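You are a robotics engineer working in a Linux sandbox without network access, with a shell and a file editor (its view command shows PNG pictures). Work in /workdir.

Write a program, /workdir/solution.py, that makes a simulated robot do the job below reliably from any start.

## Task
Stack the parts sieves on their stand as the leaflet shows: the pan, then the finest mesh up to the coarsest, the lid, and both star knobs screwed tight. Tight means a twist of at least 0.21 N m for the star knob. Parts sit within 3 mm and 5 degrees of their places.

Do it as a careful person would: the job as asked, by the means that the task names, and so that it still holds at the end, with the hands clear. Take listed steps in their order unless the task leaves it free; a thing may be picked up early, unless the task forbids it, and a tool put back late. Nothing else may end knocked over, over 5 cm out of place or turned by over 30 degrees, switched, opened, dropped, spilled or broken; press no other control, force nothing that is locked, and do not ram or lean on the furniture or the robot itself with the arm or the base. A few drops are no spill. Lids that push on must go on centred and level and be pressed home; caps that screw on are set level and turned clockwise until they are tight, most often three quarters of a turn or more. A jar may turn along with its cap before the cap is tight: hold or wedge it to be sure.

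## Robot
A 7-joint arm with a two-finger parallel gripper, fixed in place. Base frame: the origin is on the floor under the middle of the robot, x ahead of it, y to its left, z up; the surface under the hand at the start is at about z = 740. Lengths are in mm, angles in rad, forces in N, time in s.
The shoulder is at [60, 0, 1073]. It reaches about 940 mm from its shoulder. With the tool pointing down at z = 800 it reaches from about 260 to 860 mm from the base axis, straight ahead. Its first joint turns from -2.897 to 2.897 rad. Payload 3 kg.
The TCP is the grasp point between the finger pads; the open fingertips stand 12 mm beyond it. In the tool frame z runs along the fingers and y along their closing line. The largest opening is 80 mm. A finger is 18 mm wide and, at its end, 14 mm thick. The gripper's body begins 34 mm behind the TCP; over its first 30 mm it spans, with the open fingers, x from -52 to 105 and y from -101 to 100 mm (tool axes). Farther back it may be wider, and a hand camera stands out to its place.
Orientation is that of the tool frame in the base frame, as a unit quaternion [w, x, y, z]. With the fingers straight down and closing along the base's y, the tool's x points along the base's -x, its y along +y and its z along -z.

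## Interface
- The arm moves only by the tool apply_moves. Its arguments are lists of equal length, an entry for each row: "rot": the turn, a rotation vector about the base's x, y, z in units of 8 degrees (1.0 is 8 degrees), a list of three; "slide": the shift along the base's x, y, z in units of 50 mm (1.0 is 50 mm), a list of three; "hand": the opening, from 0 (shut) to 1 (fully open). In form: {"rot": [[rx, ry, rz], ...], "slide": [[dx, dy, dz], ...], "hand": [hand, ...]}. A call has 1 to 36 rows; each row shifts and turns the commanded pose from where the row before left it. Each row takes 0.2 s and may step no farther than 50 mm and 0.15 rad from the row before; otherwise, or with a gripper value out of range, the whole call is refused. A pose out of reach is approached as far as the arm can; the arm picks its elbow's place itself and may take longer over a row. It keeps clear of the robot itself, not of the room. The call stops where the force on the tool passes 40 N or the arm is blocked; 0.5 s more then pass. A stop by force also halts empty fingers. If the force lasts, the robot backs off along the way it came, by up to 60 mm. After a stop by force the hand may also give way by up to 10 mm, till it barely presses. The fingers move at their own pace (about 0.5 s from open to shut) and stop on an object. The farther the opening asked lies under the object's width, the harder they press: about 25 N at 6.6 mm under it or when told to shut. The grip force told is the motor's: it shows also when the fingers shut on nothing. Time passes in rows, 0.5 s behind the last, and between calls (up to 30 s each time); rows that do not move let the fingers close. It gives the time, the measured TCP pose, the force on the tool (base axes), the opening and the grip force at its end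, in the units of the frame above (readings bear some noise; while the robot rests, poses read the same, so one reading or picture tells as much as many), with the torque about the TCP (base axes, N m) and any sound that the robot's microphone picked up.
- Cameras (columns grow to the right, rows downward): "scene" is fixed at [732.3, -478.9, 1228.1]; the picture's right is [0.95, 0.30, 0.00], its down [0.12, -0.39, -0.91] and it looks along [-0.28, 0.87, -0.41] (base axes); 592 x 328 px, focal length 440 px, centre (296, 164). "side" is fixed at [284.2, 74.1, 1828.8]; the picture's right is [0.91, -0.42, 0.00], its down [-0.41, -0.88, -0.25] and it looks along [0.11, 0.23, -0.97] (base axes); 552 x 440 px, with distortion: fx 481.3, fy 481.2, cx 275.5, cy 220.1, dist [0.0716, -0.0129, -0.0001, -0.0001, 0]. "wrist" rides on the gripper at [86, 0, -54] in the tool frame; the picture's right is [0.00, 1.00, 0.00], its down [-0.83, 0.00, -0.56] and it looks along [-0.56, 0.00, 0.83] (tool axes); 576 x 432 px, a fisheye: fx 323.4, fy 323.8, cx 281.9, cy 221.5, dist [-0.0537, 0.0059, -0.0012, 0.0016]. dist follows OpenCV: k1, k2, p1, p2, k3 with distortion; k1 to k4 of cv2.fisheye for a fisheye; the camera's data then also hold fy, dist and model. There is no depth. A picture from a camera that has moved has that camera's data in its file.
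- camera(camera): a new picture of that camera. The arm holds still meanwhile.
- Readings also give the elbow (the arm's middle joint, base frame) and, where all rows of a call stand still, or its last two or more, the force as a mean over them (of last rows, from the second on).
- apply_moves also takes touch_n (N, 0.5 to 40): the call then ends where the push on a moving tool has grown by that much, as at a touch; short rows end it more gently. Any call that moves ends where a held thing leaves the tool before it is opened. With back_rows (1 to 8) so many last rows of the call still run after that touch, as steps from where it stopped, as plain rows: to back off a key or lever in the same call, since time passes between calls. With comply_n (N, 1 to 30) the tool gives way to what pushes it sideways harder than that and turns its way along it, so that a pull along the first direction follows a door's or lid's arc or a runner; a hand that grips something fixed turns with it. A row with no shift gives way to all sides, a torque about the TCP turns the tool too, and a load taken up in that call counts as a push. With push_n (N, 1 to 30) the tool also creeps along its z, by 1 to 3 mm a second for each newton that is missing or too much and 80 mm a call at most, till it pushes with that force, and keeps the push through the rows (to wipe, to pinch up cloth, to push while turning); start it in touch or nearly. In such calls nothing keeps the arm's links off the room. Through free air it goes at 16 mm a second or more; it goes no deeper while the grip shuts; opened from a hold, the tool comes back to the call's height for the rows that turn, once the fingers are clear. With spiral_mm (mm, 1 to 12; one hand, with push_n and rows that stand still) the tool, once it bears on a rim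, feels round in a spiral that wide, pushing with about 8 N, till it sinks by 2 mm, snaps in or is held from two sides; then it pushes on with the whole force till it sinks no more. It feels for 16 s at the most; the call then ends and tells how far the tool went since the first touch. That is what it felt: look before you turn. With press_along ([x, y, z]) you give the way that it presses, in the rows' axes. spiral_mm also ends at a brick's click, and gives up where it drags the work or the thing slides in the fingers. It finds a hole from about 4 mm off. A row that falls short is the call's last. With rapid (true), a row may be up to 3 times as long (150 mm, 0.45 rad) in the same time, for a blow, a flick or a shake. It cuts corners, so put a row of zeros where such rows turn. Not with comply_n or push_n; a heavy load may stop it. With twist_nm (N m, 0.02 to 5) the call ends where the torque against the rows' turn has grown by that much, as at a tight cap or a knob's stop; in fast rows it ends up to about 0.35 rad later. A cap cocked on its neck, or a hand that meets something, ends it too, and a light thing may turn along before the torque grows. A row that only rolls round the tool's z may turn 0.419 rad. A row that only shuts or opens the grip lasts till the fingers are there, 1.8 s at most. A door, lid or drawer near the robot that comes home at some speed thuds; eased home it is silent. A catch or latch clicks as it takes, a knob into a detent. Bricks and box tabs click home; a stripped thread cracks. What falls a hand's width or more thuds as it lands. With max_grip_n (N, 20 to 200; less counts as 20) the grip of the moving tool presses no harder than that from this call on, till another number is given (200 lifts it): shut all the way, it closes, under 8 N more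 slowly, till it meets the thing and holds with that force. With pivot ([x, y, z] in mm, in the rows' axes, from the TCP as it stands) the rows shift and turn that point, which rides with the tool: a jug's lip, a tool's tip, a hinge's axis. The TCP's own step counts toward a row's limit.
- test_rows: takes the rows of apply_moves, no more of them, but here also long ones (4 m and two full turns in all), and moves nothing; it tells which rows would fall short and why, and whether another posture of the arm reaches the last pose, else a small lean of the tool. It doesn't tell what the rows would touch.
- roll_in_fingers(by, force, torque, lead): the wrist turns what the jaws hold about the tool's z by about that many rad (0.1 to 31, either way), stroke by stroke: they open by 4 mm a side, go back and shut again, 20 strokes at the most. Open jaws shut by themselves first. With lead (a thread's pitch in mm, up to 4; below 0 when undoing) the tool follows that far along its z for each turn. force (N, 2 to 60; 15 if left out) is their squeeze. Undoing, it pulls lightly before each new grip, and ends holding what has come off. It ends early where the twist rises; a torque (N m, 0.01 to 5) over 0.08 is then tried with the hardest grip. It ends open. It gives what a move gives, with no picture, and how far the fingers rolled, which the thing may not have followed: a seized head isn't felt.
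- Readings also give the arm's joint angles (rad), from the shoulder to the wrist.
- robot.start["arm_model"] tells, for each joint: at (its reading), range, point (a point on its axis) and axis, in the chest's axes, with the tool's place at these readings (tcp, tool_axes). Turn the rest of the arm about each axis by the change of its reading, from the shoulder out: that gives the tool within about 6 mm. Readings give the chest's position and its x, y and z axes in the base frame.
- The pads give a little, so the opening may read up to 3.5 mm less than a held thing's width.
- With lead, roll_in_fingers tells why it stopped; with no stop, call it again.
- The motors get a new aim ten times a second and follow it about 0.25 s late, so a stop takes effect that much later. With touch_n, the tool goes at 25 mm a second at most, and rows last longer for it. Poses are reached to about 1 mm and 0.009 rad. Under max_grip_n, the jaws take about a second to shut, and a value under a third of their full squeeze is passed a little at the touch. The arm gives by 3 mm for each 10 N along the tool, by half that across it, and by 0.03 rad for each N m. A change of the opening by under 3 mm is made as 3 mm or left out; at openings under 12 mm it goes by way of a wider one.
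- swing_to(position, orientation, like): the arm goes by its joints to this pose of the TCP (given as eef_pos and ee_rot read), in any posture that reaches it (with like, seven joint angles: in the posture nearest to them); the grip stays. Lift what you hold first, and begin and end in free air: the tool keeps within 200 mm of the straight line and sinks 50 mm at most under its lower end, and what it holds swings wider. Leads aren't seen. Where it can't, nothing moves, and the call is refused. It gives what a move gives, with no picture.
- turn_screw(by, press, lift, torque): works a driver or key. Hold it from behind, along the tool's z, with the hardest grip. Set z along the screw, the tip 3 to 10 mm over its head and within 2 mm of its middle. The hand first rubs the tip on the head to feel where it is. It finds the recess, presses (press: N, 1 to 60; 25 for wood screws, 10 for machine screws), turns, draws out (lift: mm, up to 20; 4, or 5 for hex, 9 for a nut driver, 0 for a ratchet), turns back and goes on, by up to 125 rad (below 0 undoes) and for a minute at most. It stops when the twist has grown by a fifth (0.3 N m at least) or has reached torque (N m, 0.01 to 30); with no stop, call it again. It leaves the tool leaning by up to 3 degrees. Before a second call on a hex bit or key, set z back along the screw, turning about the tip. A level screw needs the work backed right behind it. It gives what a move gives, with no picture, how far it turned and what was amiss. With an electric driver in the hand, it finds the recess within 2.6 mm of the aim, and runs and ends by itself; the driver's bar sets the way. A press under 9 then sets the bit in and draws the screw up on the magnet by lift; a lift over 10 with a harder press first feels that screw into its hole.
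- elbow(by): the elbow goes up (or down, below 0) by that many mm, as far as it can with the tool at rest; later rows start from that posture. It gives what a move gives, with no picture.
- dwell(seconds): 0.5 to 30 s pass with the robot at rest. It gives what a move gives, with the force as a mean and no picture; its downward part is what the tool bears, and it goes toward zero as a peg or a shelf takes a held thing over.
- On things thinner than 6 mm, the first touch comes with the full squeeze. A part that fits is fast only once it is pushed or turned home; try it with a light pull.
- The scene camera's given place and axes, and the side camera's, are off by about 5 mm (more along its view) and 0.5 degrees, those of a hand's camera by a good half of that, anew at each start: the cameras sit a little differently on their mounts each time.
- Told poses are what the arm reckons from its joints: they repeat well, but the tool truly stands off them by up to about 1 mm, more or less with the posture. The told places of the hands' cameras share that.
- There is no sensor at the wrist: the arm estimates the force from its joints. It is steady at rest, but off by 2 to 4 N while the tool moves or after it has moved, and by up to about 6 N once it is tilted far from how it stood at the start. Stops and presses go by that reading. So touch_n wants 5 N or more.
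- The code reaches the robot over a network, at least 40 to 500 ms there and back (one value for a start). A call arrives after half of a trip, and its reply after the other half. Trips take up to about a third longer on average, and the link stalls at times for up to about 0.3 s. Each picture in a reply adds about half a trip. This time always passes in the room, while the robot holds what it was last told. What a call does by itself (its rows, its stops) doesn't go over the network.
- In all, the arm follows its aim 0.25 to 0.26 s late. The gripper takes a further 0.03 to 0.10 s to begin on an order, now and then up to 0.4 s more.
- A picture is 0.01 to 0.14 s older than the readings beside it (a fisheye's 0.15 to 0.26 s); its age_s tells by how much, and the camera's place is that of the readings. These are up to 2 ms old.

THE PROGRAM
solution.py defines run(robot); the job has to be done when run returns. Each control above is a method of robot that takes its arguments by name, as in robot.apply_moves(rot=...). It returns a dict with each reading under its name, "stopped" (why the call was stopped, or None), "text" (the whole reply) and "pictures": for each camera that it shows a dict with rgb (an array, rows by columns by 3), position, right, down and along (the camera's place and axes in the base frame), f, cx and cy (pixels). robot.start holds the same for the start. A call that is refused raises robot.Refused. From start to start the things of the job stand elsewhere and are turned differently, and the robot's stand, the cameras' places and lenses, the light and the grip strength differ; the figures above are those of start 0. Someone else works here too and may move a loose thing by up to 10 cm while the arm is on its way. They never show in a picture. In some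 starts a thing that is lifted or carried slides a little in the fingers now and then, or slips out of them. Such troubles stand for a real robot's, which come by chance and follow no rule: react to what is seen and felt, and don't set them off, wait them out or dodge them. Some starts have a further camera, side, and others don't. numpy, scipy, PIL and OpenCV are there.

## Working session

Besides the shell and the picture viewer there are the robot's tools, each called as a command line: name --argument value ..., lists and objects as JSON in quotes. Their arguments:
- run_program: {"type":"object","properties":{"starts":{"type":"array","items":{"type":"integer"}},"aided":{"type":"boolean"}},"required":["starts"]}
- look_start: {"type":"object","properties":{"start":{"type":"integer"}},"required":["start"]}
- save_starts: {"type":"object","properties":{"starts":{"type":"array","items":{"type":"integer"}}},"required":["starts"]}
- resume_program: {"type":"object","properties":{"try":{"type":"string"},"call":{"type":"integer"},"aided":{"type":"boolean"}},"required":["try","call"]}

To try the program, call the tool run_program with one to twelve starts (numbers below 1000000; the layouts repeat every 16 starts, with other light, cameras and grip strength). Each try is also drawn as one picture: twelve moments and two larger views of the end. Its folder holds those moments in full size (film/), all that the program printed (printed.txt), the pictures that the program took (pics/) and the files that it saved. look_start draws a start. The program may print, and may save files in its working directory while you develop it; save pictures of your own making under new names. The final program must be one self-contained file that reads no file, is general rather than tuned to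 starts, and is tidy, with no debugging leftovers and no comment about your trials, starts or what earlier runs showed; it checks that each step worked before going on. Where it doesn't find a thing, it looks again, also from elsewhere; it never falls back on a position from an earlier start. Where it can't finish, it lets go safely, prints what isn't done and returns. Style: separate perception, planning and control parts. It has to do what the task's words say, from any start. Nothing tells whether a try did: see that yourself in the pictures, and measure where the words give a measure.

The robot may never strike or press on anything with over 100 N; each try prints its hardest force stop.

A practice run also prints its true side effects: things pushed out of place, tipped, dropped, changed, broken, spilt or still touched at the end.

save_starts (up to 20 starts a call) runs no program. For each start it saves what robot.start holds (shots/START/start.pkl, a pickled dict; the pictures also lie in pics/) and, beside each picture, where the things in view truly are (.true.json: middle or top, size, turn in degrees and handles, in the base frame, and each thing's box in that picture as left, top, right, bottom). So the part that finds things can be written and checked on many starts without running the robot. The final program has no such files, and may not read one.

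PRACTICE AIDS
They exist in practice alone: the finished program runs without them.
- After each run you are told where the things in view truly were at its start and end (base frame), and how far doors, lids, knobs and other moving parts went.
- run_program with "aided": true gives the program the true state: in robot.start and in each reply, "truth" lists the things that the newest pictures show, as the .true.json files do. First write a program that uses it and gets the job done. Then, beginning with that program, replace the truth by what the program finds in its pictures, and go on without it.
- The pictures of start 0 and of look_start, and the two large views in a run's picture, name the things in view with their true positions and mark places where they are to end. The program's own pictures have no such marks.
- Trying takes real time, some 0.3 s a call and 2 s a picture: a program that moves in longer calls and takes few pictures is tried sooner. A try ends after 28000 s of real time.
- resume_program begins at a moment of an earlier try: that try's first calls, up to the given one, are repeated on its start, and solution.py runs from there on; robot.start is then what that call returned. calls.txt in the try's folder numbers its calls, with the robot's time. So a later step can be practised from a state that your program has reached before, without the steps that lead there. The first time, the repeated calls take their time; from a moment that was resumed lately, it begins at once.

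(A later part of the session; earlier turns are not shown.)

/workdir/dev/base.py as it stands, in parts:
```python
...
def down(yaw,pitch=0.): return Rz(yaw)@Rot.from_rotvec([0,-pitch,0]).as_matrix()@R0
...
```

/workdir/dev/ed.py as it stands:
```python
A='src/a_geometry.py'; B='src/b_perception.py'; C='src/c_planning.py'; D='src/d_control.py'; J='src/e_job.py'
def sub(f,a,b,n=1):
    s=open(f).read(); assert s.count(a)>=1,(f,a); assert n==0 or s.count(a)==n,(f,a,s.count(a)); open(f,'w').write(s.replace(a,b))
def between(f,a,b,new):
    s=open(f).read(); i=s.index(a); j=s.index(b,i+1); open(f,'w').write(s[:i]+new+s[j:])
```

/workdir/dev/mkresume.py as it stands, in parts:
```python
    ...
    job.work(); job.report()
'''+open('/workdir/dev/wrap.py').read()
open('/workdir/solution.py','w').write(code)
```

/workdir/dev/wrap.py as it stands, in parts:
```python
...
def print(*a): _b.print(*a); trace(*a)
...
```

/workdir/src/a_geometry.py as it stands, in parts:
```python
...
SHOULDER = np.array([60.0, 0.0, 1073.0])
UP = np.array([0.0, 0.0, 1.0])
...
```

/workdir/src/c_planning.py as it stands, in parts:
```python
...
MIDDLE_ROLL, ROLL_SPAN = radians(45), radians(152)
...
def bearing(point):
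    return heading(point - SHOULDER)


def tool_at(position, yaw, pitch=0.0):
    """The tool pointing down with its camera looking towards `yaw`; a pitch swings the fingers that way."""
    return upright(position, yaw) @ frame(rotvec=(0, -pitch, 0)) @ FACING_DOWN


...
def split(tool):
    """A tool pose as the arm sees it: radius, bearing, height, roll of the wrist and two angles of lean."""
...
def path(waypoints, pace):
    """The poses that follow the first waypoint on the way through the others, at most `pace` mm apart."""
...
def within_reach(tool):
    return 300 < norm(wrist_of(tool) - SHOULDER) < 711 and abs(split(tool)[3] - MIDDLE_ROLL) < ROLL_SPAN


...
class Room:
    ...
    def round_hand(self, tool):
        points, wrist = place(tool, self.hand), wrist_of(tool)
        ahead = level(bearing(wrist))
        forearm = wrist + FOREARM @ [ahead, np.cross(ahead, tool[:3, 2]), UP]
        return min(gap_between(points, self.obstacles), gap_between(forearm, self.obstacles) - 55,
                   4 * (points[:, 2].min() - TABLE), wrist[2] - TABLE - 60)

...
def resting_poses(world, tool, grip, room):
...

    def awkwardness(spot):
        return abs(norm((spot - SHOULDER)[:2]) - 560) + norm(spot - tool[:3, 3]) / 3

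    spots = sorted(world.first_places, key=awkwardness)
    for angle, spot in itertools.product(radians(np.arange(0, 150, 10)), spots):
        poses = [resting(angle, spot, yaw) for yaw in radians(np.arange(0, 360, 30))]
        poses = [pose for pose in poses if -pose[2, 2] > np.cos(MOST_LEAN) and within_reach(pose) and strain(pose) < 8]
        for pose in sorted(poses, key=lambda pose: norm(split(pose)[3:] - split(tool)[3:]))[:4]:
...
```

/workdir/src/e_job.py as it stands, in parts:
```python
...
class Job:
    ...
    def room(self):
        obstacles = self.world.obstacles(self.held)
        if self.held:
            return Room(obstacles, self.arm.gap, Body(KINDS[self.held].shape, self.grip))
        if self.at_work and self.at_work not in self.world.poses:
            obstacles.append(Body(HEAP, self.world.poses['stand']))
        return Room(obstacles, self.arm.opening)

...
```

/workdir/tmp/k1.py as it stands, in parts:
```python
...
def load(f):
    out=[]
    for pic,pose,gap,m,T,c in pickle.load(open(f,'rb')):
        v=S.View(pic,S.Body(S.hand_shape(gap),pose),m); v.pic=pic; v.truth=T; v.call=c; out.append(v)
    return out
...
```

run_program --starts '[100,101,102,103,104,105,106,107,108,109,110,111]'

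```text
start 100: the program ran to its end; ended at 543 s after 354 calls; force stops 0; side effects: none; picture: runs/035_start100/film.png
truly, at the start (base frame, mm): grey catch pan middle [537.0, 157.0, 759.0], turned -75.0 degrees; yellow fine sieve middle [86.0, 590.0, 759.0], turned 161.0 degrees; green medium sieve middle [795.0, 147.0, 759.0], turned 139.0 degrees; red coarse sieve middle [216.0, 490.0, 759.0], turned -32.0 degrees; blue sieve lid middle [355.0, 710.0, 761.0], turned -108.0 degrees; star knob middle [698.0, 308.0, 749.0], turned 159.0 degrees; star knob middle [612.0, 296.0, 749.0], turned -96.0 degrees; sieve stand middle [470.0, 371.0, 825.0], turned -45.0 degrees
truly, at the end (base frame, mm): grey catch pan middle [469.0, 371.0, 773.0], turned -30.0 degrees; yellow fine sieve middle [468.0, 370.0, 805.0], turned 149.0 degrees; green medium sieve middle [468.0, 369.0, 837.0], turned -153.0 degrees; red coarse sieve middle [468.0, 369.0, 869.0], turned -26.0 degrees; blue sieve lid middle [469.0, 370.0, 903.0], turned 136.0 degrees; star knob middle [524.0, 317.0, 910.0], turned 116.0 degrees; star knob middle [414.0, 425.0, 910.0], turned -9.0 degrees; sieve stand middle [469.0, 371.0, 825.0], turned -44.0 degrees; leaflet middle [678.0, 569.0, 873.0], turned -45.0 degrees
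Done. The knobs took 0.44 and 0.40 N m.

start 101: the program ran to its end; ended at 591 s after 365 calls; force stops 0; side effects: none; picture: runs/035_start101/film.png
truly, at the start (base frame, mm): grey catch pan middle [866.0, 70.0, 759.0], turned 79.0 degrees; yellow fine sieve middle [163.0, 545.0, 759.0], turned -53.0 degrees; green medium sieve middle [705.0, -40.0, 759.0], turned 106.0 degrees; red coarse sieve middle [366.0, 262.0, 759.0], turned -50.0 degrees; blue sieve lid middle [411.0, 583.0, 761.0], turned -45.0 degrees; star knob middle [679.0, 178.0, 749.0], turned 8.0 degrees; star knob middle [532.0, 124.0, 749.0], turned 169.0 degrees; sieve stand middle [506.0, 336.0, 825.0], turned -45.0 degrees
truly, at the end (base frame, mm): grey catch pan middle [504.0, 337.0, 773.0], turned 124.0 degrees; yellow fine sieve middle [504.0, 336.0, 805.0], turned -68.0 degrees; green medium sieve middle [504.0, 336.0, 837.0], turned -179.0 degrees; red coarse sieve middle [504.0, 337.0, 869.0], turned 14.0 degrees; blue sieve lid middle [504.0, 337.0, 903.0], turned -46.0 degrees; star knob middle [558.0, 282.0, 910.0], turned -24.0 degrees; star knob middle [450.0, 392.0, 910.0], turned 141.0 degrees; sieve stand middle [504.0, 337.0, 825.0], turned -46.0 degrees; leaflet middle [769.0, 424.0, 873.0], turned -44.0 degrees
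Done. The knobs took 0.29 and 0.41 N m.

start 102: the program ran to its end; ended at 523 s after 353 calls; force stops 0; side effects: none; picture: runs/035_start102/film.png
truly, at the start (base frame, mm): grey catch pan middle [664.0, 241.0, 759.0], turned -140.0 degrees; yellow fine sieve middle [129.0, 585.0, 759.0], turned 158.0 degrees; green medium sieve middle [870.0, 108.0, 759.0], turned -3.0 degrees; red coarse sieve middle [221.0, 429.0, 759.0], turned -21.0 degrees; blue sieve lid middle [417.0, 606.0, 761.0], turned -42.0 degrees; star knob middle [734.0, 332.0, 749.0], turned -51.0 degrees; star knob middle [555.0, 102.0, 749.0], turned -138.0 degrees; sieve stand middle [506.0, 336.0, 825.0], turned -45.0 degrees
truly, at the end (base frame, mm): grey catch pan middle [504.0, 335.0, 773.0], turned -125.0 degrees; yellow fine sieve middle [504.0, 334.0, 805.0], turned 143.0 degrees; green medium sieve middle [505.0, 334.0, 837.0], turned 32.0 degrees; red coarse sieve middle [504.0, 334.0, 869.0], turned -16.0 degrees; blue sieve lid middle [504.0, 335.0, 903.0], turned -45.0 degrees; star knob middle [559.0, 281.0, 910.0], turned -73.0 degrees; star knob middle [450.0, 390.0, 910.0], turned -72.0 degrees; sieve stand middle [505.0, 336.0, 825.0], turned -45.0 degrees; leaflet middle [720.0, 568.0, 873.0], turned -48.0 degrees
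Done. The knobs took 0.38 and 0.29 N m.

start 103: the program ran to its end; ended at 631 s after 354 calls; force stops 0; side effects: none; picture: runs/035_start103/film.png
truly, at the start (base frame, mm): grey catch pan middle [535.0, -215.0, 759.0], turned -82.0 degrees; yellow fine sieve middle [542.0, 409.0, 759.0], turned 44.0 degrees; green medium sieve middle [713.0, -368.0, 759.0], turned -57.0 degrees; red coarse sieve middle [566.0, 198.0, 759.0], turned 16.0 degrees; blue sieve lid middle [773.0, 199.0, 761.0], turned -94.0 degrees; star knob middle [496.0, 16.0, 749.0], turned 62.0 degrees; star knob middle [594.0, -367.0, 749.0], turned 8.0 degrees; sieve stand middle [645.0, -20.0, 825.0], turned -90.0 degrees
truly, at the end (base frame, mm): grey catch pan middle [644.0, -19.0, 773.0], turned -21.0 degrees; yellow fine sieve middle [643.0, -19.0, 805.0], turned 34.0 degrees; green medium sieve middle [643.0, -19.0, 837.0], turned 4.0 degrees; red coarse sieve middle [643.0, -19.0, 869.0], turned 17.0 degrees; blue sieve lid middle [643.0, -19.0, 903.0], turned -90.0 degrees; star knob middle [644.0, 58.0, 910.0], turned 128.0 degrees; star knob middle [643.0, -96.0, 910.0], turned 12.0 degrees; sieve stand middle [643.0, -19.0, 825.0], turned -90.0 degrees; leaflet middle [967.0, -79.0, 873.0], turned -90.0 degrees
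Done. The knobs took 0.30 and 0.31 N m.

start 104: the program ran to its end; ended at 623 s after 364 calls; force stops 0; side effects: none; picture: runs/035_start104/film.png
truly, at the start (base frame, mm): grey catch pan middle [359.0, 232.0, 759.0], turned 16.0 degrees; yellow fine sieve middle [-106.0, 692.0, 759.0], turned 178.0 degrees; green medium sieve middle [577.0, 85.0, 759.0], turned 106.0 degrees; red coarse sieve middle [31.0, 569.0, 759.0], turned -57.0 degrees; blue sieve lid middle [129.0, 794.0, 761.0], turned 70.0 degrees; star knob middle [413.0, 441.0, 749.0], turned -147.0 degrees; star knob middle [491.0, 370.0, 749.0], turned 77.0 degrees; sieve stand middle [258.0, 442.0, 825.0], turned -45.0 degrees
truly, at the end (base frame, mm): grey catch pan middle [259.0, 443.0, 773.0], turned 149.0 degrees; yellow fine sieve middle [258.0, 442.0, 805.0], turned 153.0 degrees; green medium sieve middle [258.0, 441.0, 837.0], turned 170.0 degrees; red coarse sieve middle [258.0, 442.0, 869.0], turned -72.0 degrees; blue sieve lid middle [258.0, 442.0, 903.0], turned 135.0 degrees; star knob middle [204.0, 497.0, 910.0], turned -49.0 degrees; star knob middle [312.0, 387.0, 910.0], turned 74.0 degrees; sieve stand middle [258.0, 442.0, 825.0], turned -45.0 degrees; leaflet middle [486.0, 614.0, 873.0], turned -49.0 degrees
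Done. The knobs took 0.30 and 0.46 N m.

start 105: the program ran to its end; ended at 500 s after 351 calls; force stops 0; side effects: none; picture: runs/035_start105/film.png
truly, at the start (base frame, mm): grey catch pan middle [625.0, 210.0, 759.0], turned -52.0 degrees; yellow fine sieve middle [201.0, 660.0, 759.0], turned 156.0 degrees; green medium sieve middle [779.0, 128.0, 759.0], turned -65.0 degrees; red coarse sieve middle [347.0, 510.0, 759.0], turned 40.0 degrees; blue sieve lid middle [396.0, 816.0, 761.0], turned 148.0 degrees; star knob middle [741.0, 407.0, 749.0], turned 155.0 degrees; star knob middle [494.0, 276.0, 749.0], turned 145.0 degrees; sieve stand middle [541.0, 442.0, 825.0], turned -45.0 degrees
truly, at the end (base frame, mm): grey catch pan middle [541.0, 441.0, 773.0], turned -7.0 degrees; yellow fine sieve middle [541.0, 441.0, 805.0], turned 161.0 degrees; green medium sieve middle [541.0, 441.0, 837.0], turned -1.0 degrees; red coarse sieve middle [541.0, 442.0, 869.0], turned 54.0 degrees; blue sieve lid middle [541.0, 442.0, 903.0], turned 135.0 degrees; star knob middle [596.0, 388.0, 910.0], turned 129.0 degrees; star knob middle [486.0, 496.0, 910.0], turned 168.0 degrees; sieve stand middle [541.0, 442.0, 825.0], turned -45.0 degrees; leaflet middle [799.0, 622.0, 873.0], turned -51.0 degrees
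Done. The knobs took 0.30 and 0.35 N m.

start 106: the program ran to its end; ended at 1348 s after 777 calls; force stops 0; side effects: none; picture: runs/035_start106/film.png
truly, at the start (base frame, mm): grey catch pan middle [551.0, 41.0, 759.0], turned 36.0 degrees; yellow fine sieve middle [119.0, 507.0, 759.0], turned 11.0 degrees; green medium sieve middle [775.0, 48.0, 759.0], turned -49.0 degrees; red coarse sieve middle [268.0, 340.0, 759.0], turned 27.0 degrees; blue sieve lid middle [424.0, 610.0, 761.0], turned -165.0 degrees; star knob middle [556.0, 304.0, 749.0], turned -39.0 degrees; star knob middle [642.0, -51.0, 749.0], turned 180.0 degrees; sieve stand middle [470.0, 230.0, 825.0], turned -45.0 degrees; leaflet middle [731.0, 419.0, 873.0], turned -35.0 degrees
truly, at the end (base frame, mm): grey catch pan middle [468.0, 231.0, 773.0], turned 100.0 degrees; yellow fine sieve middle [468.0, 232.0, 805.0], turned -4.0 degrees; green medium sieve middle [468.0, 231.0, 837.0], turned 26.0 degrees; red coarse sieve middle [468.0, 231.0, 869.0], turned 92.0 degrees; blue sieve lid middle [467.0, 231.0, 903.0], turned 134.0 degrees; star knob middle [414.0, 287.0, 910.0], turned 24.0 degrees; star knob middle [521.0, 176.0, 910.0], turned 156.0 degrees; sieve stand middle [467.0, 231.0, 825.0], turned -46.0 degrees; leaflet middle [731.0, 419.0, 873.0], turned -35.0 degrees
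Setback: the second knob has to be taken another way.
Setback: the second knob has to be taken another way.
Setback: the second knob has to be taken another way.
Setback: the second knob has to be taken another way.
Setback: the second knob has to be taken another way.
Setback: the second knob has to be taken another way.
Setback: the second knob has to be taken another way.
Setback: the second knob has to be taken another way.
Setback: the second knob has to be taken another way.
Setback: the second knob has to be taken another way.
Setback: the second knob has to be taken another way.
Setback: the second knob has to be taken another way.
Setback: the second knob has to be taken another way.
Setback: the second knob has to be taken another way.
Done. The knobs took 0.49 and 0.39 N m.

start 107: the program ran to its end; ended at 726 s after 388 calls; force stops 0; side effects: none; picture: runs/035_start107/film.png
truly, at the start (base frame, mm): grey catch pan middle [517.0, 240.0, 759.0], turned -38.0 degrees; yellow fine sieve middle [33.0, 660.0, 759.0], turned 132.0 degrees; green medium sieve middle [681.0, 133.0, 759.0], turned -178.0 degrees; red coarse sieve middle [196.0, 530.0, 759.0], turned 24.0 degrees; blue sieve lid middle [288.0, 668.0, 761.0], turned -52.0 degrees; star knob middle [665.0, 294.0, 749.0], turned -156.0 degrees; star knob middle [568.0, 423.0, 749.0], turned -148.0 degrees; sieve stand middle [400.0, 442.0, 825.0], turned -45.0 degrees; leaflet middle [630.0, 631.0, 873.0], turned -55.0 degrees
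truly, at the end (base frame, mm): grey catch pan middle [398.0, 441.0, 773.0], turned 7.0 degrees; yellow fine sieve middle [398.0, 442.0, 805.0], turned 116.0 degrees; green medium sieve middle [398.0, 442.0, 837.0], turned -116.0 degrees; red coarse sieve middle [398.0, 442.0, 869.0], turned 29.0 degrees; blue sieve lid middle [399.0, 442.0, 903.0], turned -45.0 degrees; star knob middle [453.0, 387.0, 910.0], turned -179.0 degrees; star knob middle [345.0, 496.0, 910.0], turned -49.0 degrees; sieve stand middle [399.0, 442.0, 825.0], turned -45.0 degrees; leaflet middle [630.0, 631.0, 873.0], turned -55.0 degrees
Setback: stopped in row 8: the held thing left the tool; the commanded pose is now the measured one.
Done. The knobs took 0.35 and 0.43 N m.

start 108: the program ran to its end; ended at 583 s after 355 calls; force stops 0; side effects: none; picture: runs/035_start108/film.png
truly, at the start (base frame, mm): grey catch pan middle [653.0, -256.0, 759.0], turned 0.0 degrees; yellow fine sieve middle [600.0, 375.0, 759.0], turned 19.0 degrees; green medium sieve middle [549.0, -461.0, 759.0], turned -164.0 degrees; red coarse sieve middle [543.0, 105.0, 759.0], turned -176.0 degrees; blue sieve lid middle [743.0, 215.0, 761.0], turned -90.0 degrees; star knob middle [768.0, -246.0, 749.0], turned 127.0 degrees; star knob middle [657.0, -346.0, 749.0], turned 171.0 degrees; sieve stand middle [645.0, -70.0, 825.0], turned -90.0 degrees
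truly, at the end (base frame, mm): grey catch pan middle [643.0, -66.0, 773.0], turned 31.0 degrees; yellow fine sieve middle [643.0, -66.0, 805.0], turned 10.0 degrees; green medium sieve middle [643.0, -67.0, 837.0], turned -83.0 degrees; red coarse sieve middle [643.0, -67.0, 869.0], turned -155.0 degrees; blue sieve lid middle [642.0, -66.0, 903.0], turned -89.0 degrees; star knob middle [644.0, -142.0, 910.0], turned 125.0 degrees; star knob middle [642.0, 12.0, 910.0], turned -130.0 degrees; sieve stand middle [643.0, -65.0, 825.0], turned -89.0 degrees; leaflet middle [941.0, -171.0, 873.0], turned -90.0 degrees
Done. The knobs took 0.41 and 0.55 N m.

start 109: the program ran to its end; ended at 710 s after 427 calls; force stops 0; side effects: none; picture: runs/035_start109/film.png
truly, at the start (base frame, mm): grey catch pan middle [597.0, 191.0, 759.0], turned -92.0 degrees; yellow fine sieve middle [124.0, 589.0, 759.0], turned -12.0 degrees; green medium sieve middle [769.0, 111.0, 759.0], turned -165.0 degrees; red coarse sieve middle [241.0, 494.0, 759.0], turned 43.0 degrees; blue sieve lid middle [355.0, 703.0, 761.0], turned -35.0 degrees; star knob middle [321.0, 298.0, 749.0], turned -10.0 degrees; star knob middle [670.0, 307.0, 749.0], turned 106.0 degrees; sieve stand middle [435.0, 407.0, 825.0], turned -45.0 degrees
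truly, at the end (base frame, mm): grey catch pan middle [435.0, 405.0, 773.0], turned -42.0 degrees; yellow fine sieve middle [436.0, 406.0, 805.0], turned -23.0 degrees; green medium sieve middle [437.0, 407.0, 837.0], turned 85.0 degrees; red coarse sieve middle [436.0, 406.0, 869.0], turned 48.0 degrees; blue sieve lid middle [435.0, 407.0, 903.0], turned -45.0 degrees; star knob middle [381.0, 461.0, 910.0], turned 47.0 degrees; star knob middle [489.0, 351.0, 910.0], turned 108.0 degrees; sieve stand middle [435.0, 406.0, 825.0], turned -45.0 degrees; leaflet middle [715.0, 552.0, 873.0], turned -41.0 degrees
Setback: the medium sieve does not sit in its place.
Setback: the stand is not where it was.
Done. The knobs took 0.35 and 0.40 N m.

start 110: the program ran to its end; ended at 550 s after 351 calls; force stops 0; side effects: none; picture: runs/035_start110/film.png
truly, at the start (base frame, mm): grey catch pan middle [485.0, 238.0, 759.0], turned 27.0 degrees; yellow fine sieve middle [52.0, 791.0, 759.0], turned -11.0 degrees; green medium sieve middle [723.0, 195.0, 759.0], turned 51.0 degrees; red coarse sieve middle [143.0, 633.0, 759.0], turned -87.0 degrees; blue sieve lid middle [296.0, 732.0, 761.0], turned -32.0 degrees; star knob middle [667.0, 458.0, 749.0], turned 41.0 degrees; star knob middle [572.0, 398.0, 749.0], turned -12.0 degrees
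truly, at the end (base frame, mm): grey catch pan middle [429.0, 479.0, 773.0], turned 75.0 degrees; yellow fine sieve middle [428.0, 478.0, 805.0], turned -33.0 degrees; green medium sieve middle [427.0, 478.0, 837.0], turned 120.0 degrees; red coarse sieve middle [427.0, 478.0, 869.0], turned -99.0 degrees; blue sieve lid middle [428.0, 479.0, 903.0], turned -44.0 degrees; star knob middle [485.0, 426.0, 910.0], turned 5.0 degrees; star knob middle [373.0, 532.0, 910.0], turned -65.0 degrees; sieve stand middle [429.0, 479.0, 825.0], turned -44.0 degrees; leaflet middle [598.0, 718.0, 873.0], turned -45.0 degrees
Done. The knobs took 0.35 and 0.34 N m.

start 111: the program ran to its end; ended at 531 s after 359 calls; force stops 0; side effects: none; picture: runs/035_start111/film.png
truly, at the start (base frame, mm): grey catch pan middle [590.0, 321.0, 759.0], turned 87.0 degrees; yellow fine sieve middle [54.0, 758.0, 759.0], turned 40.0 degrees; green medium sieve middle [672.0, 112.0, 759.0], turned 68.0 degrees; red coarse sieve middle [165.0, 544.0, 759.0], turned -30.0 degrees; blue sieve lid middle [310.0, 670.0, 761.0], turned -158.0 degrees; star knob middle [698.0, 367.0, 749.0], turned 137.0 degrees; star knob middle [825.0, 207.0, 749.0], turned 12.0 degrees; sieve stand middle [435.0, 477.0, 825.0], turned -45.0 degrees
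truly, at the end (base frame, mm): grey catch pan middle [435.0, 477.0, 773.0], turned 131.0 degrees; yellow fine sieve middle [434.0, 478.0, 805.0], turned 23.0 degrees; green medium sieve middle [434.0, 478.0, 837.0], turned 132.0 degrees; red coarse sieve middle [435.0, 478.0, 869.0], turned -45.0 degrees; blue sieve lid middle [435.0, 478.0, 903.0], turned 135.0 degrees; star knob middle [380.0, 532.0, 910.0], turned -173.0 degrees; star knob middle [489.0, 423.0, 910.0], turned 64.0 degrees; sieve stand middle [434.0, 478.0, 825.0], turned -45.0 degrees; leaflet middle [601.0, 723.0, 873.0], turned -39.0 degrees
Done. The knobs took 0.37 and 0.31 N m.
```

```bash
cd /workdir; ls runs/035_start106 runs/035_start106/film; sed -n '195,290p' runs/035_start106/calls.txt | cut -c1-160 | tr '\n' ';' | cut -c1-3000; cat runs/035_start106/printed.txt | tail -5
```

```text
runs/035_start106:
calls.txt
film
film.png
pics
printed.txt
solution.py

runs/035_start106/film:
00_0s.png
01_49s.png
02_89s.png
03_144s.png
04_204s.png
05_320s.png
06_452s.png
07_662s.png
08_790s.png
09_975s.png
10_1140s.png
11_1348s.png
195 319.6 s test_rows;196 320.9 s apply_moves;197 321.0 s camera;198 322.9 s apply_moves;199 325.5 s apply_moves;200 327.0 s apply_moves;201 328.3 s apply_moves;202 328.4 s camera;203 329.6 s apply_moves;204 329.9 s test_rows;205 331.3 s apply_moves;206 332.1 s apply_moves;207 337.2 s apply_moves;208 338.2 s apply_moves;209 340.0 s apply_moves;210 340.2 s test_rows;211 345.5 s apply_moves;212 345.6 s camera;213 345.9 s test_rows;214 348.3 s apply_moves;215 348.4 s camera;216 348.8 s test_rows;217 351.1 s apply_moves;218 351.2 s camera;219 353.1 s test_rows;220 355.8 s apply_moves;221 356.0 s camera;222 356.5 s test_rows;223 362.9 s apply_moves;224 363.0 s camera;225 373.1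 s test_rows;226 374.4 s apply_moves;227 374.5 s camera;228 376.4 s apply_moves;229 379.1 s apply_moves;230 380.1 s apply_moves;231 381.3 s apply_moves;232 381.4 s camera;233 382.6 s apply_moves;234 382.9 s test_rows;235 384.1 s apply_moves;236 384.9 s apply_moves;237 390.0 s apply_moves;238 391.1 s apply_moves;239 392.9 s apply_moves;240 393.1 s test_rows;241 399.4 s apply_moves;242 399.5 s camera;243 399.8 s test_rows;244 402.2 s apply_moves;245 402.3 s camera;246 402.7 s test_rows;247 405.0 s apply_moves;248 405.2 s camera;249 407.0 s test_rows;250 409.8 s apply_moves;251 409.9 s camera;252 410.3 s test_rows;253 416.4 s apply_moves;254 416.5 s camera;255 426.1 s test_rows;256 427.3 s apply_moves;257 427.4 s camera;258 429.4 s apply_moves;259 432.0 s apply_moves;260 433.0 s apply_moves;261 434.3 s apply_moves;262 434.4 s camera;263 435.6 s apply_moves;264 435.9 s test_rows;265 437.3 s apply_moves;266 438.1 s apply_moves;267 443.5 s apply_moves;268 444.6 s apply_moves;269 446.4 s apply_moves;270 446.6 s test_rows;271 451.8 s apply_moves;272 451.9 s camera;273 452.3 s test_rows;274 454.6 s apply_moves;275 454.8 s camera;276 455.1 s test_rows;277 457.4 s apply_moves;278 457.5 s camera;279 459.0 s test_rows;280 461.6 s apply_moves;281 461.8 s camera;282 462.3 s test_rows;283 468.7 s apply_moves;284 468.8 s camera;285 478.3 s test_rows;286 479.6 s apply_moves;287 479.7 s camera;288 481.8 s apply_moves;289 484.4 s apply_moves;290 485.4 s apply_moves;
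Setback: the second knob has to be taken another way.
Setback: the second knob has to be taken another way.
Setback: the second knob has to be taken another way.
Setback: the second knob has to be taken another way.
Done. The knobs took 0.49 and 0.39 N m.
```

View /workdir/runs/035_start106/film.png

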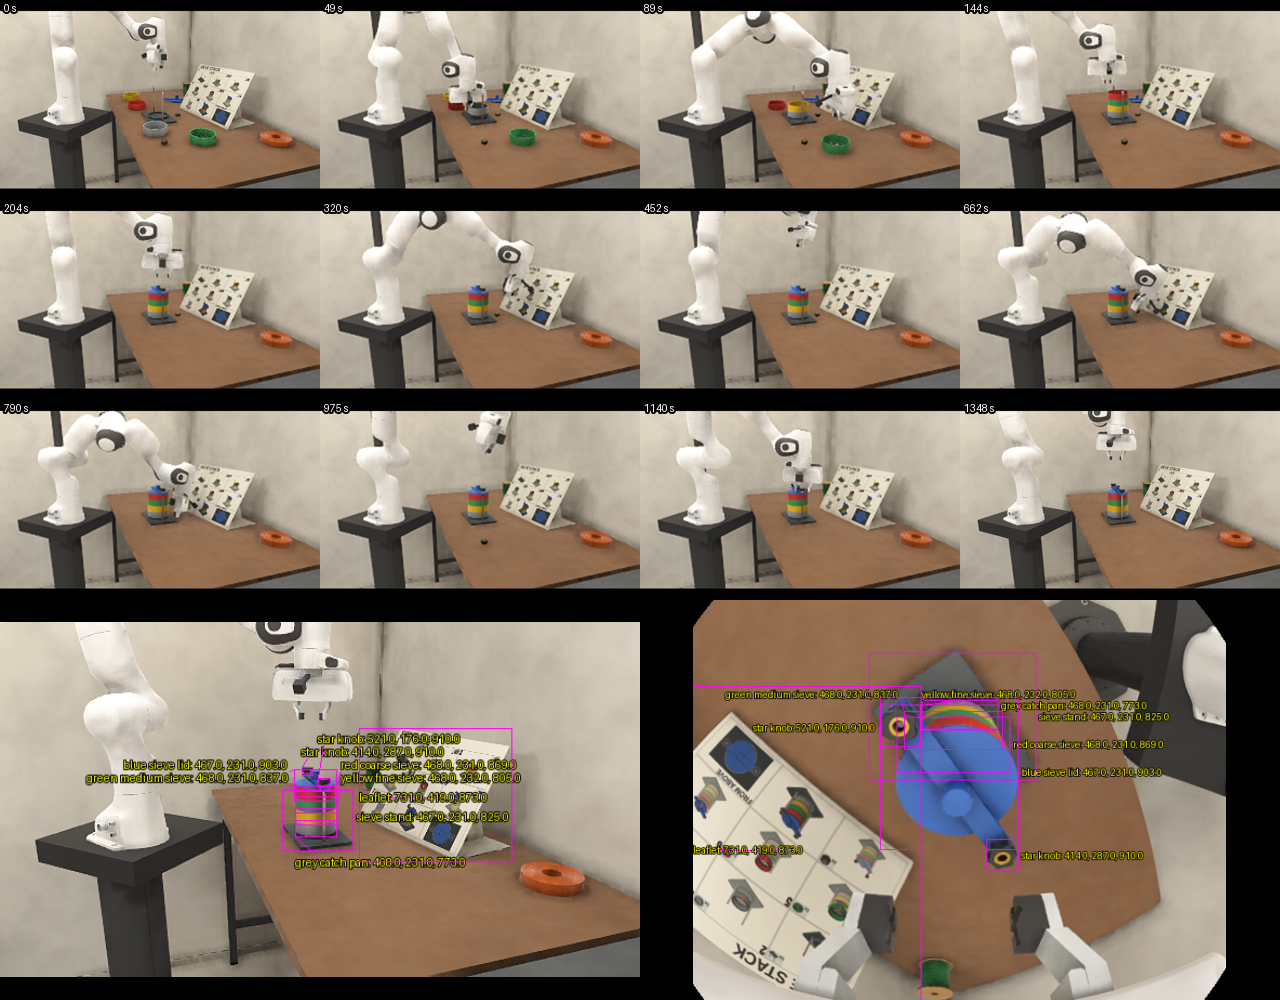

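```bash
cd /workdir; grep camera runs/035_start109/calls.txt | head -48 | awk '{printf "%s@%s ", $1,$2}'; ls runs/035_start109/pics/*_wrist.png | wc -l;  python3 - <<'E'
import cv2,glob,numpy as np
f=sorted(glob.glob('runs/035_start109/pics/*_wrist.png'))
idx=range(18,42)
im=[cv2.putText(cv2.resize(cv2.imread(f[i]),None,fx=.5,fy=.5,interpolation=cv2.INTER_AREA),'%d %s'%(i,f[i].split('/')[-1][:3]),(4,16),0,.55,(255,255,255),2) for i in idx]
cv2.imwrite('tmp/v.png',np.vstack([np.hstack(im[i:i+6]) for i in range(0,24,6)]))
E
```

```text
3@3.9 6@6.8 9@9.7 12@12.5 15@17.2 18@20.9 21@24.9 24@28.6 27@38.9 32@46.8 35@52.0 38@56.7 41@60.2 44@64.8 49@72.4 52@78.1 55@83.2 58@86.4 61@91.5 66@99.3 69@105.8 72@110.7 75@114.2 80@124.9 83@127.8 86@130.8 89@142.3 92@146.9 95@163.8 100@170.9 103@178.7 113@201.9 116@204.8 119@207.6 122@214.8 125@219.3 128@230.6 133@238.1 136@244.3 139@253.4 142@256.8 145@260.2 150@267.7 153@271.9 156@276.9 159@280.3 162@284.8 167@292.1 68
```

View /workdir/tmp/v.png

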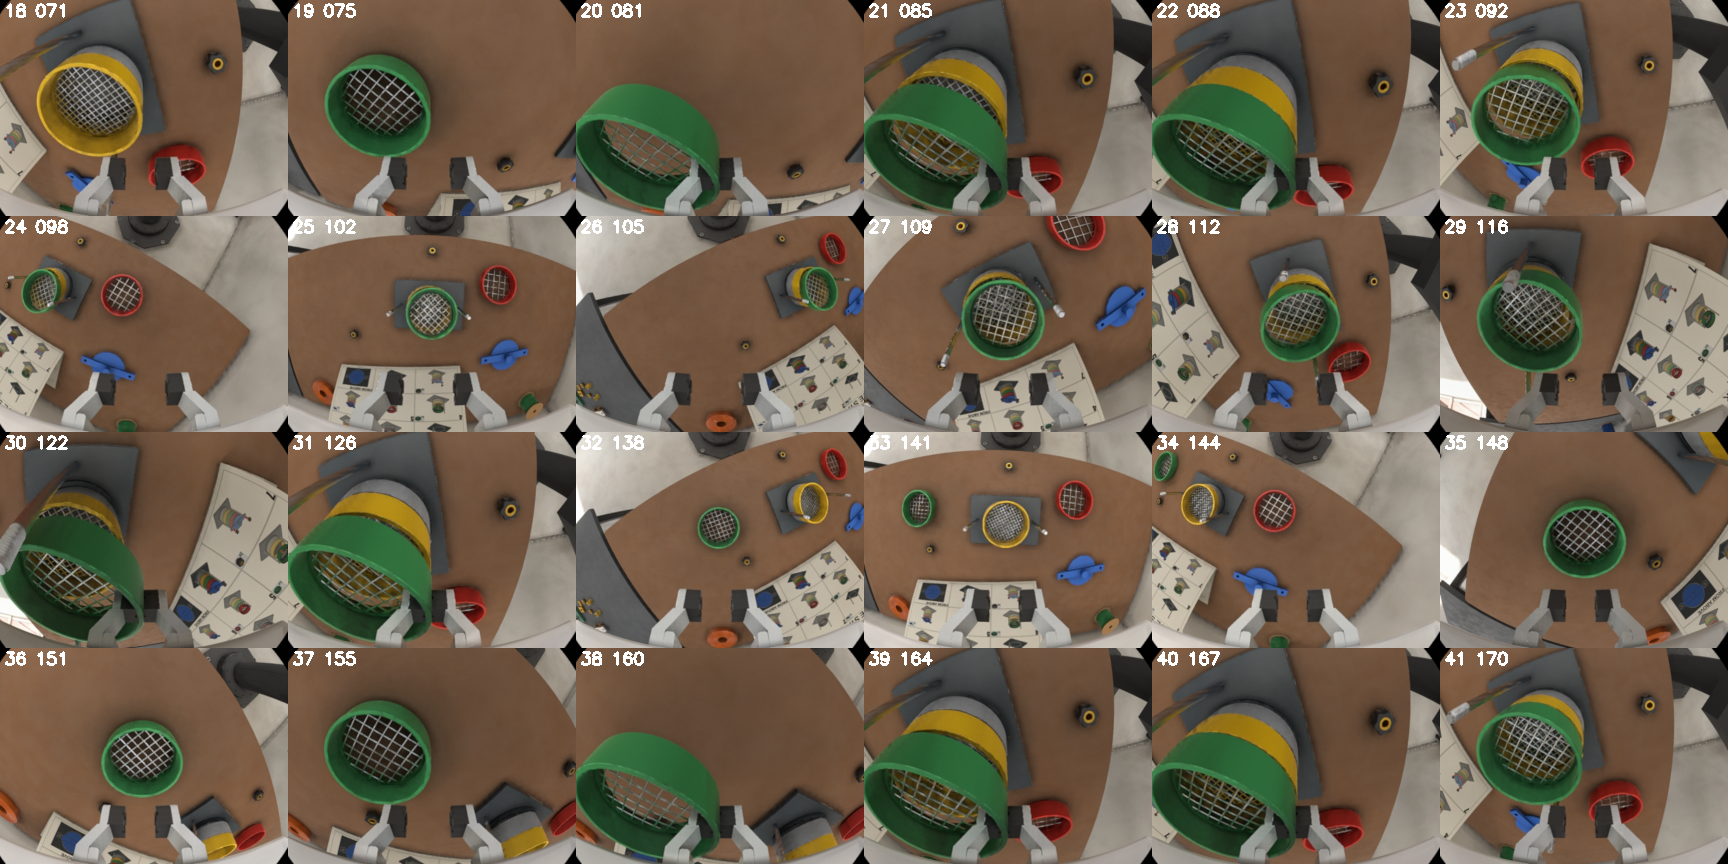

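```bash
cd /workdir; python3 - <<'E'
import cv2,glob,numpy as np,json
f=sorted(glob.glob('runs/035_start109/pics/*_wrist.png'))
idx=[22,23,31,40,41,28]
im=[cv2.putText(cv2.imread(f[i]),'%d'%i,(4,26),0,.8,(255,255,255),2) for i in idx]
cv2.imwrite('tmp/v.png',np.vstack([np.hstack(im[:3]),np.hstack(im[3:])]))
for i in (21,22,23,31,39,40,41): print(i,json.load(open(f[i][:-3]+'json'))['position'])
E
sed -n '70,80p' runs/035_start109/calls.txt | tr '\n' ';'
```

```text
21 [439.1, 305.3, 921.2]
22 [440.7, 306.2, 902.1]
23 [439.3, 305.5, 971.7]
31 [440.8, 306.6, 921.8]
39 [430.9, 305.5, 919.7]
40 [432.3, 306.1, 901.0]
41 [431.3, 304.7, 970.8]
70 107.4 s apply_moves;71 110.5 s apply_moves;72 110.7 s camera;73 112.2 s apply_moves;74 114.0 s apply_moves;75 114.2 s camera;76 119.7 s apply_moves;77 121.6 s apply_moves;78 121.8 s test_rows;79 124.7 s apply_moves;80 124.9 s camera;
```

View /workdir/tmp/v.png

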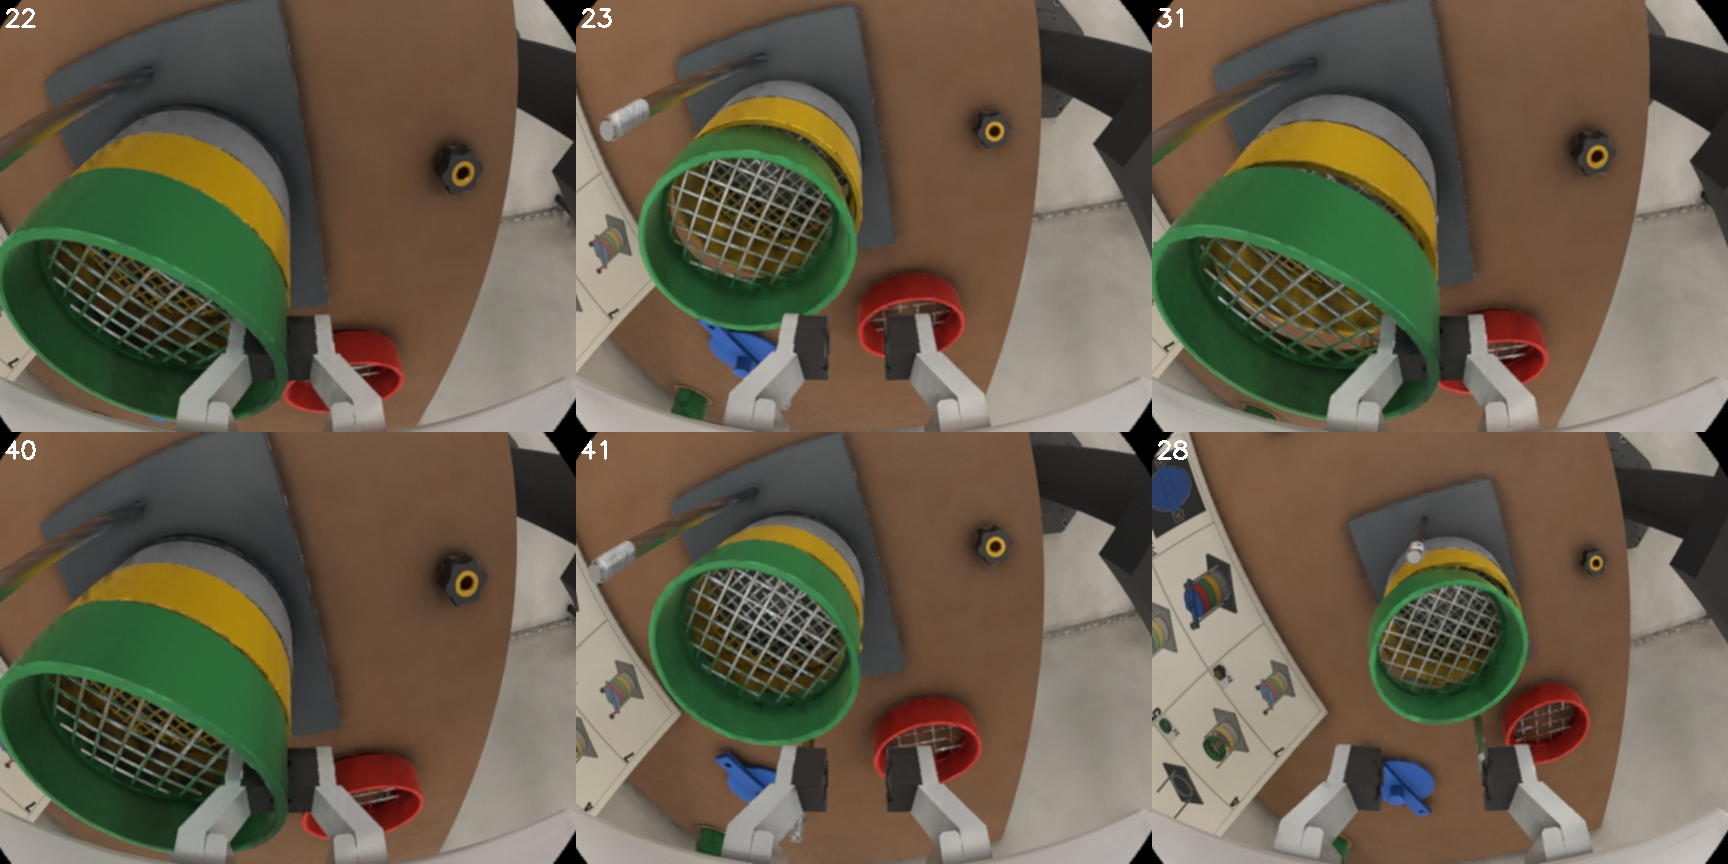

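```bash
cd /workdir; cat > tmp/e.py <<'E'
import sys; sys.path.insert(0,'/workdir/dev')
from ed import *
sub(C,'''    def awkwardness(spot):
        return abs(norm((spot - SHOULDER)[:2]) - 560) + norm(spot - tool[:3, 3]) / 3
''','''    def awkwardness(spot):
        """Grows with the way there, and with each turn of the hand in which it could not come straight down."""
        yaws = bearing(spot) + MIDDLE_ROLL + radians(np.arange(-135, 136, 45))
        hands = [tool_at(spot + 15 * UP, yaw) for yaw in yaws]
        barred = sum(not within_reach(hand) or room.round_hand(hand) < 10 for hand in hands)
        return 100 * barred + abs(norm((spot - SHOULDER)[:2]) - 560) + norm(spot - tool[:3, 3]) / 3
''')
E
python3 tmp/e.py; sh dev/mk; cat tmp/p5.py
```

```text
import sys; sys.path.insert(0,'/workdir/tmp')
from p1 import *
for run,w in worlds():
    row=[]; w.order_knobs()
    for n in S.PARTS:
        a=next(S.grasps(w,n)); g=np.linalg.inv(a)@w.poses[n]
        row.append('%d%s'%(round(np.degrees(np.arccos(min(1,-a[2,2])))),'/z%.0f'%a[2,3] if n in S.KNOBS else '')+('' if S.seating_poses(w,n,g) else '!'))
        w.poses[n]=S.seat_of(w,n); w.stacked.append(n)
    print(run,*row,flush=True)
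```

run_program --starts '[106,109]' --aided true

```text
start 106: the program ran to its end; ended at 570 s after 375 calls; force stops 0; side effects: none; picture: runs/036_start106/film.png
truly, at the start (base frame, mm): grey catch pan middle [551.0, 41.0, 759.0], turned 36.0 degrees; yellow fine sieve middle [119.0, 507.0, 759.0], turned 11.0 degrees; green medium sieve middle [775.0, 48.0, 759.0], turned -49.0 degrees; red coarse sieve middle [268.0, 340.0, 759.0], turned 27.0 degrees; blue sieve lid middle [424.0, 610.0, 761.0], turned -165.0 degrees; star knob middle [556.0, 304.0, 749.0], turned -39.0 degrees; star knob middle [642.0, -51.0, 749.0], turned 180.0 degrees; sieve stand middle [470.0, 230.0, 825.0], turned -45.0 degrees; leaflet middle [731.0, 419.0, 873.0], turned -35.0 degrees
truly, at the end (base frame, mm): grey catch pan middle [469.0, 230.0, 773.0], turned 99.0 degrees; yellow fine sieve middle [470.0, 230.0, 805.0], turned -3.0 degrees; green medium sieve middle [471.0, 230.0, 837.0], turned 26.0 degrees; red coarse sieve middle [471.0, 230.0, 869.0], turned 92.0 degrees; blue sieve lid middle [470.0, 230.0, 903.0], turned 135.0 degrees; star knob middle [415.0, 285.0, 910.0], turned 20.0 degrees; star knob middle [523.0, 175.0, 910.0], turned 154.0 degrees; sieve stand middle [469.0, 230.0, 825.0], turned -45.0 degrees; leaflet middle [731.0, 419.0, 873.0], turned -35.0 degrees
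Setback: a pose was out of reach.
Done. The knobs took 0.42 and 0.37 N m.

start 109: the program ran to its end; ended at 532 s after 350 calls; force stops 0; side effects: none; picture: runs/036_start109/film.png
truly, at the start (base frame, mm): grey catch pan middle [597.0, 191.0, 759.0], turned -92.0 degrees; yellow fine sieve middle [124.0, 589.0, 759.0], turned -12.0 degrees; green medium sieve middle [769.0, 111.0, 759.0], turned -165.0 degrees; red coarse sieve middle [241.0, 494.0, 759.0], turned 43.0 degrees; blue sieve lid middle [355.0, 703.0, 761.0], turned -35.0 degrees; star knob middle [321.0, 298.0, 749.0], turned -10.0 degrees; star knob middle [670.0, 307.0, 749.0], turned 106.0 degrees; sieve stand middle [435.0, 407.0, 825.0], turned -45.0 degrees
truly, at the end (base frame, mm): grey catch pan middle [436.0, 406.0, 773.0], turned -48.0 degrees; yellow fine sieve middle [435.0, 407.0, 805.0], turned -28.0 degrees; green medium sieve middle [436.0, 407.0, 837.0], turned -101.0 degrees; red coarse sieve middle [436.0, 407.0, 869.0], turned 48.0 degrees; blue sieve lid middle [436.0, 407.0, 903.0], turned -46.0 degrees; star knob middle [382.0, 461.0, 910.0], turned 50.0 degrees; star knob middle [490.0, 351.0, 910.0], turned 58.0 degrees; sieve stand middle [436.0, 406.0, 825.0], turned -46.0 degrees; leaflet middle [715.0, 552.0, 873.0], turned -41.0 degrees
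Done. The knobs took 0.43 and 0.36 N m.
```

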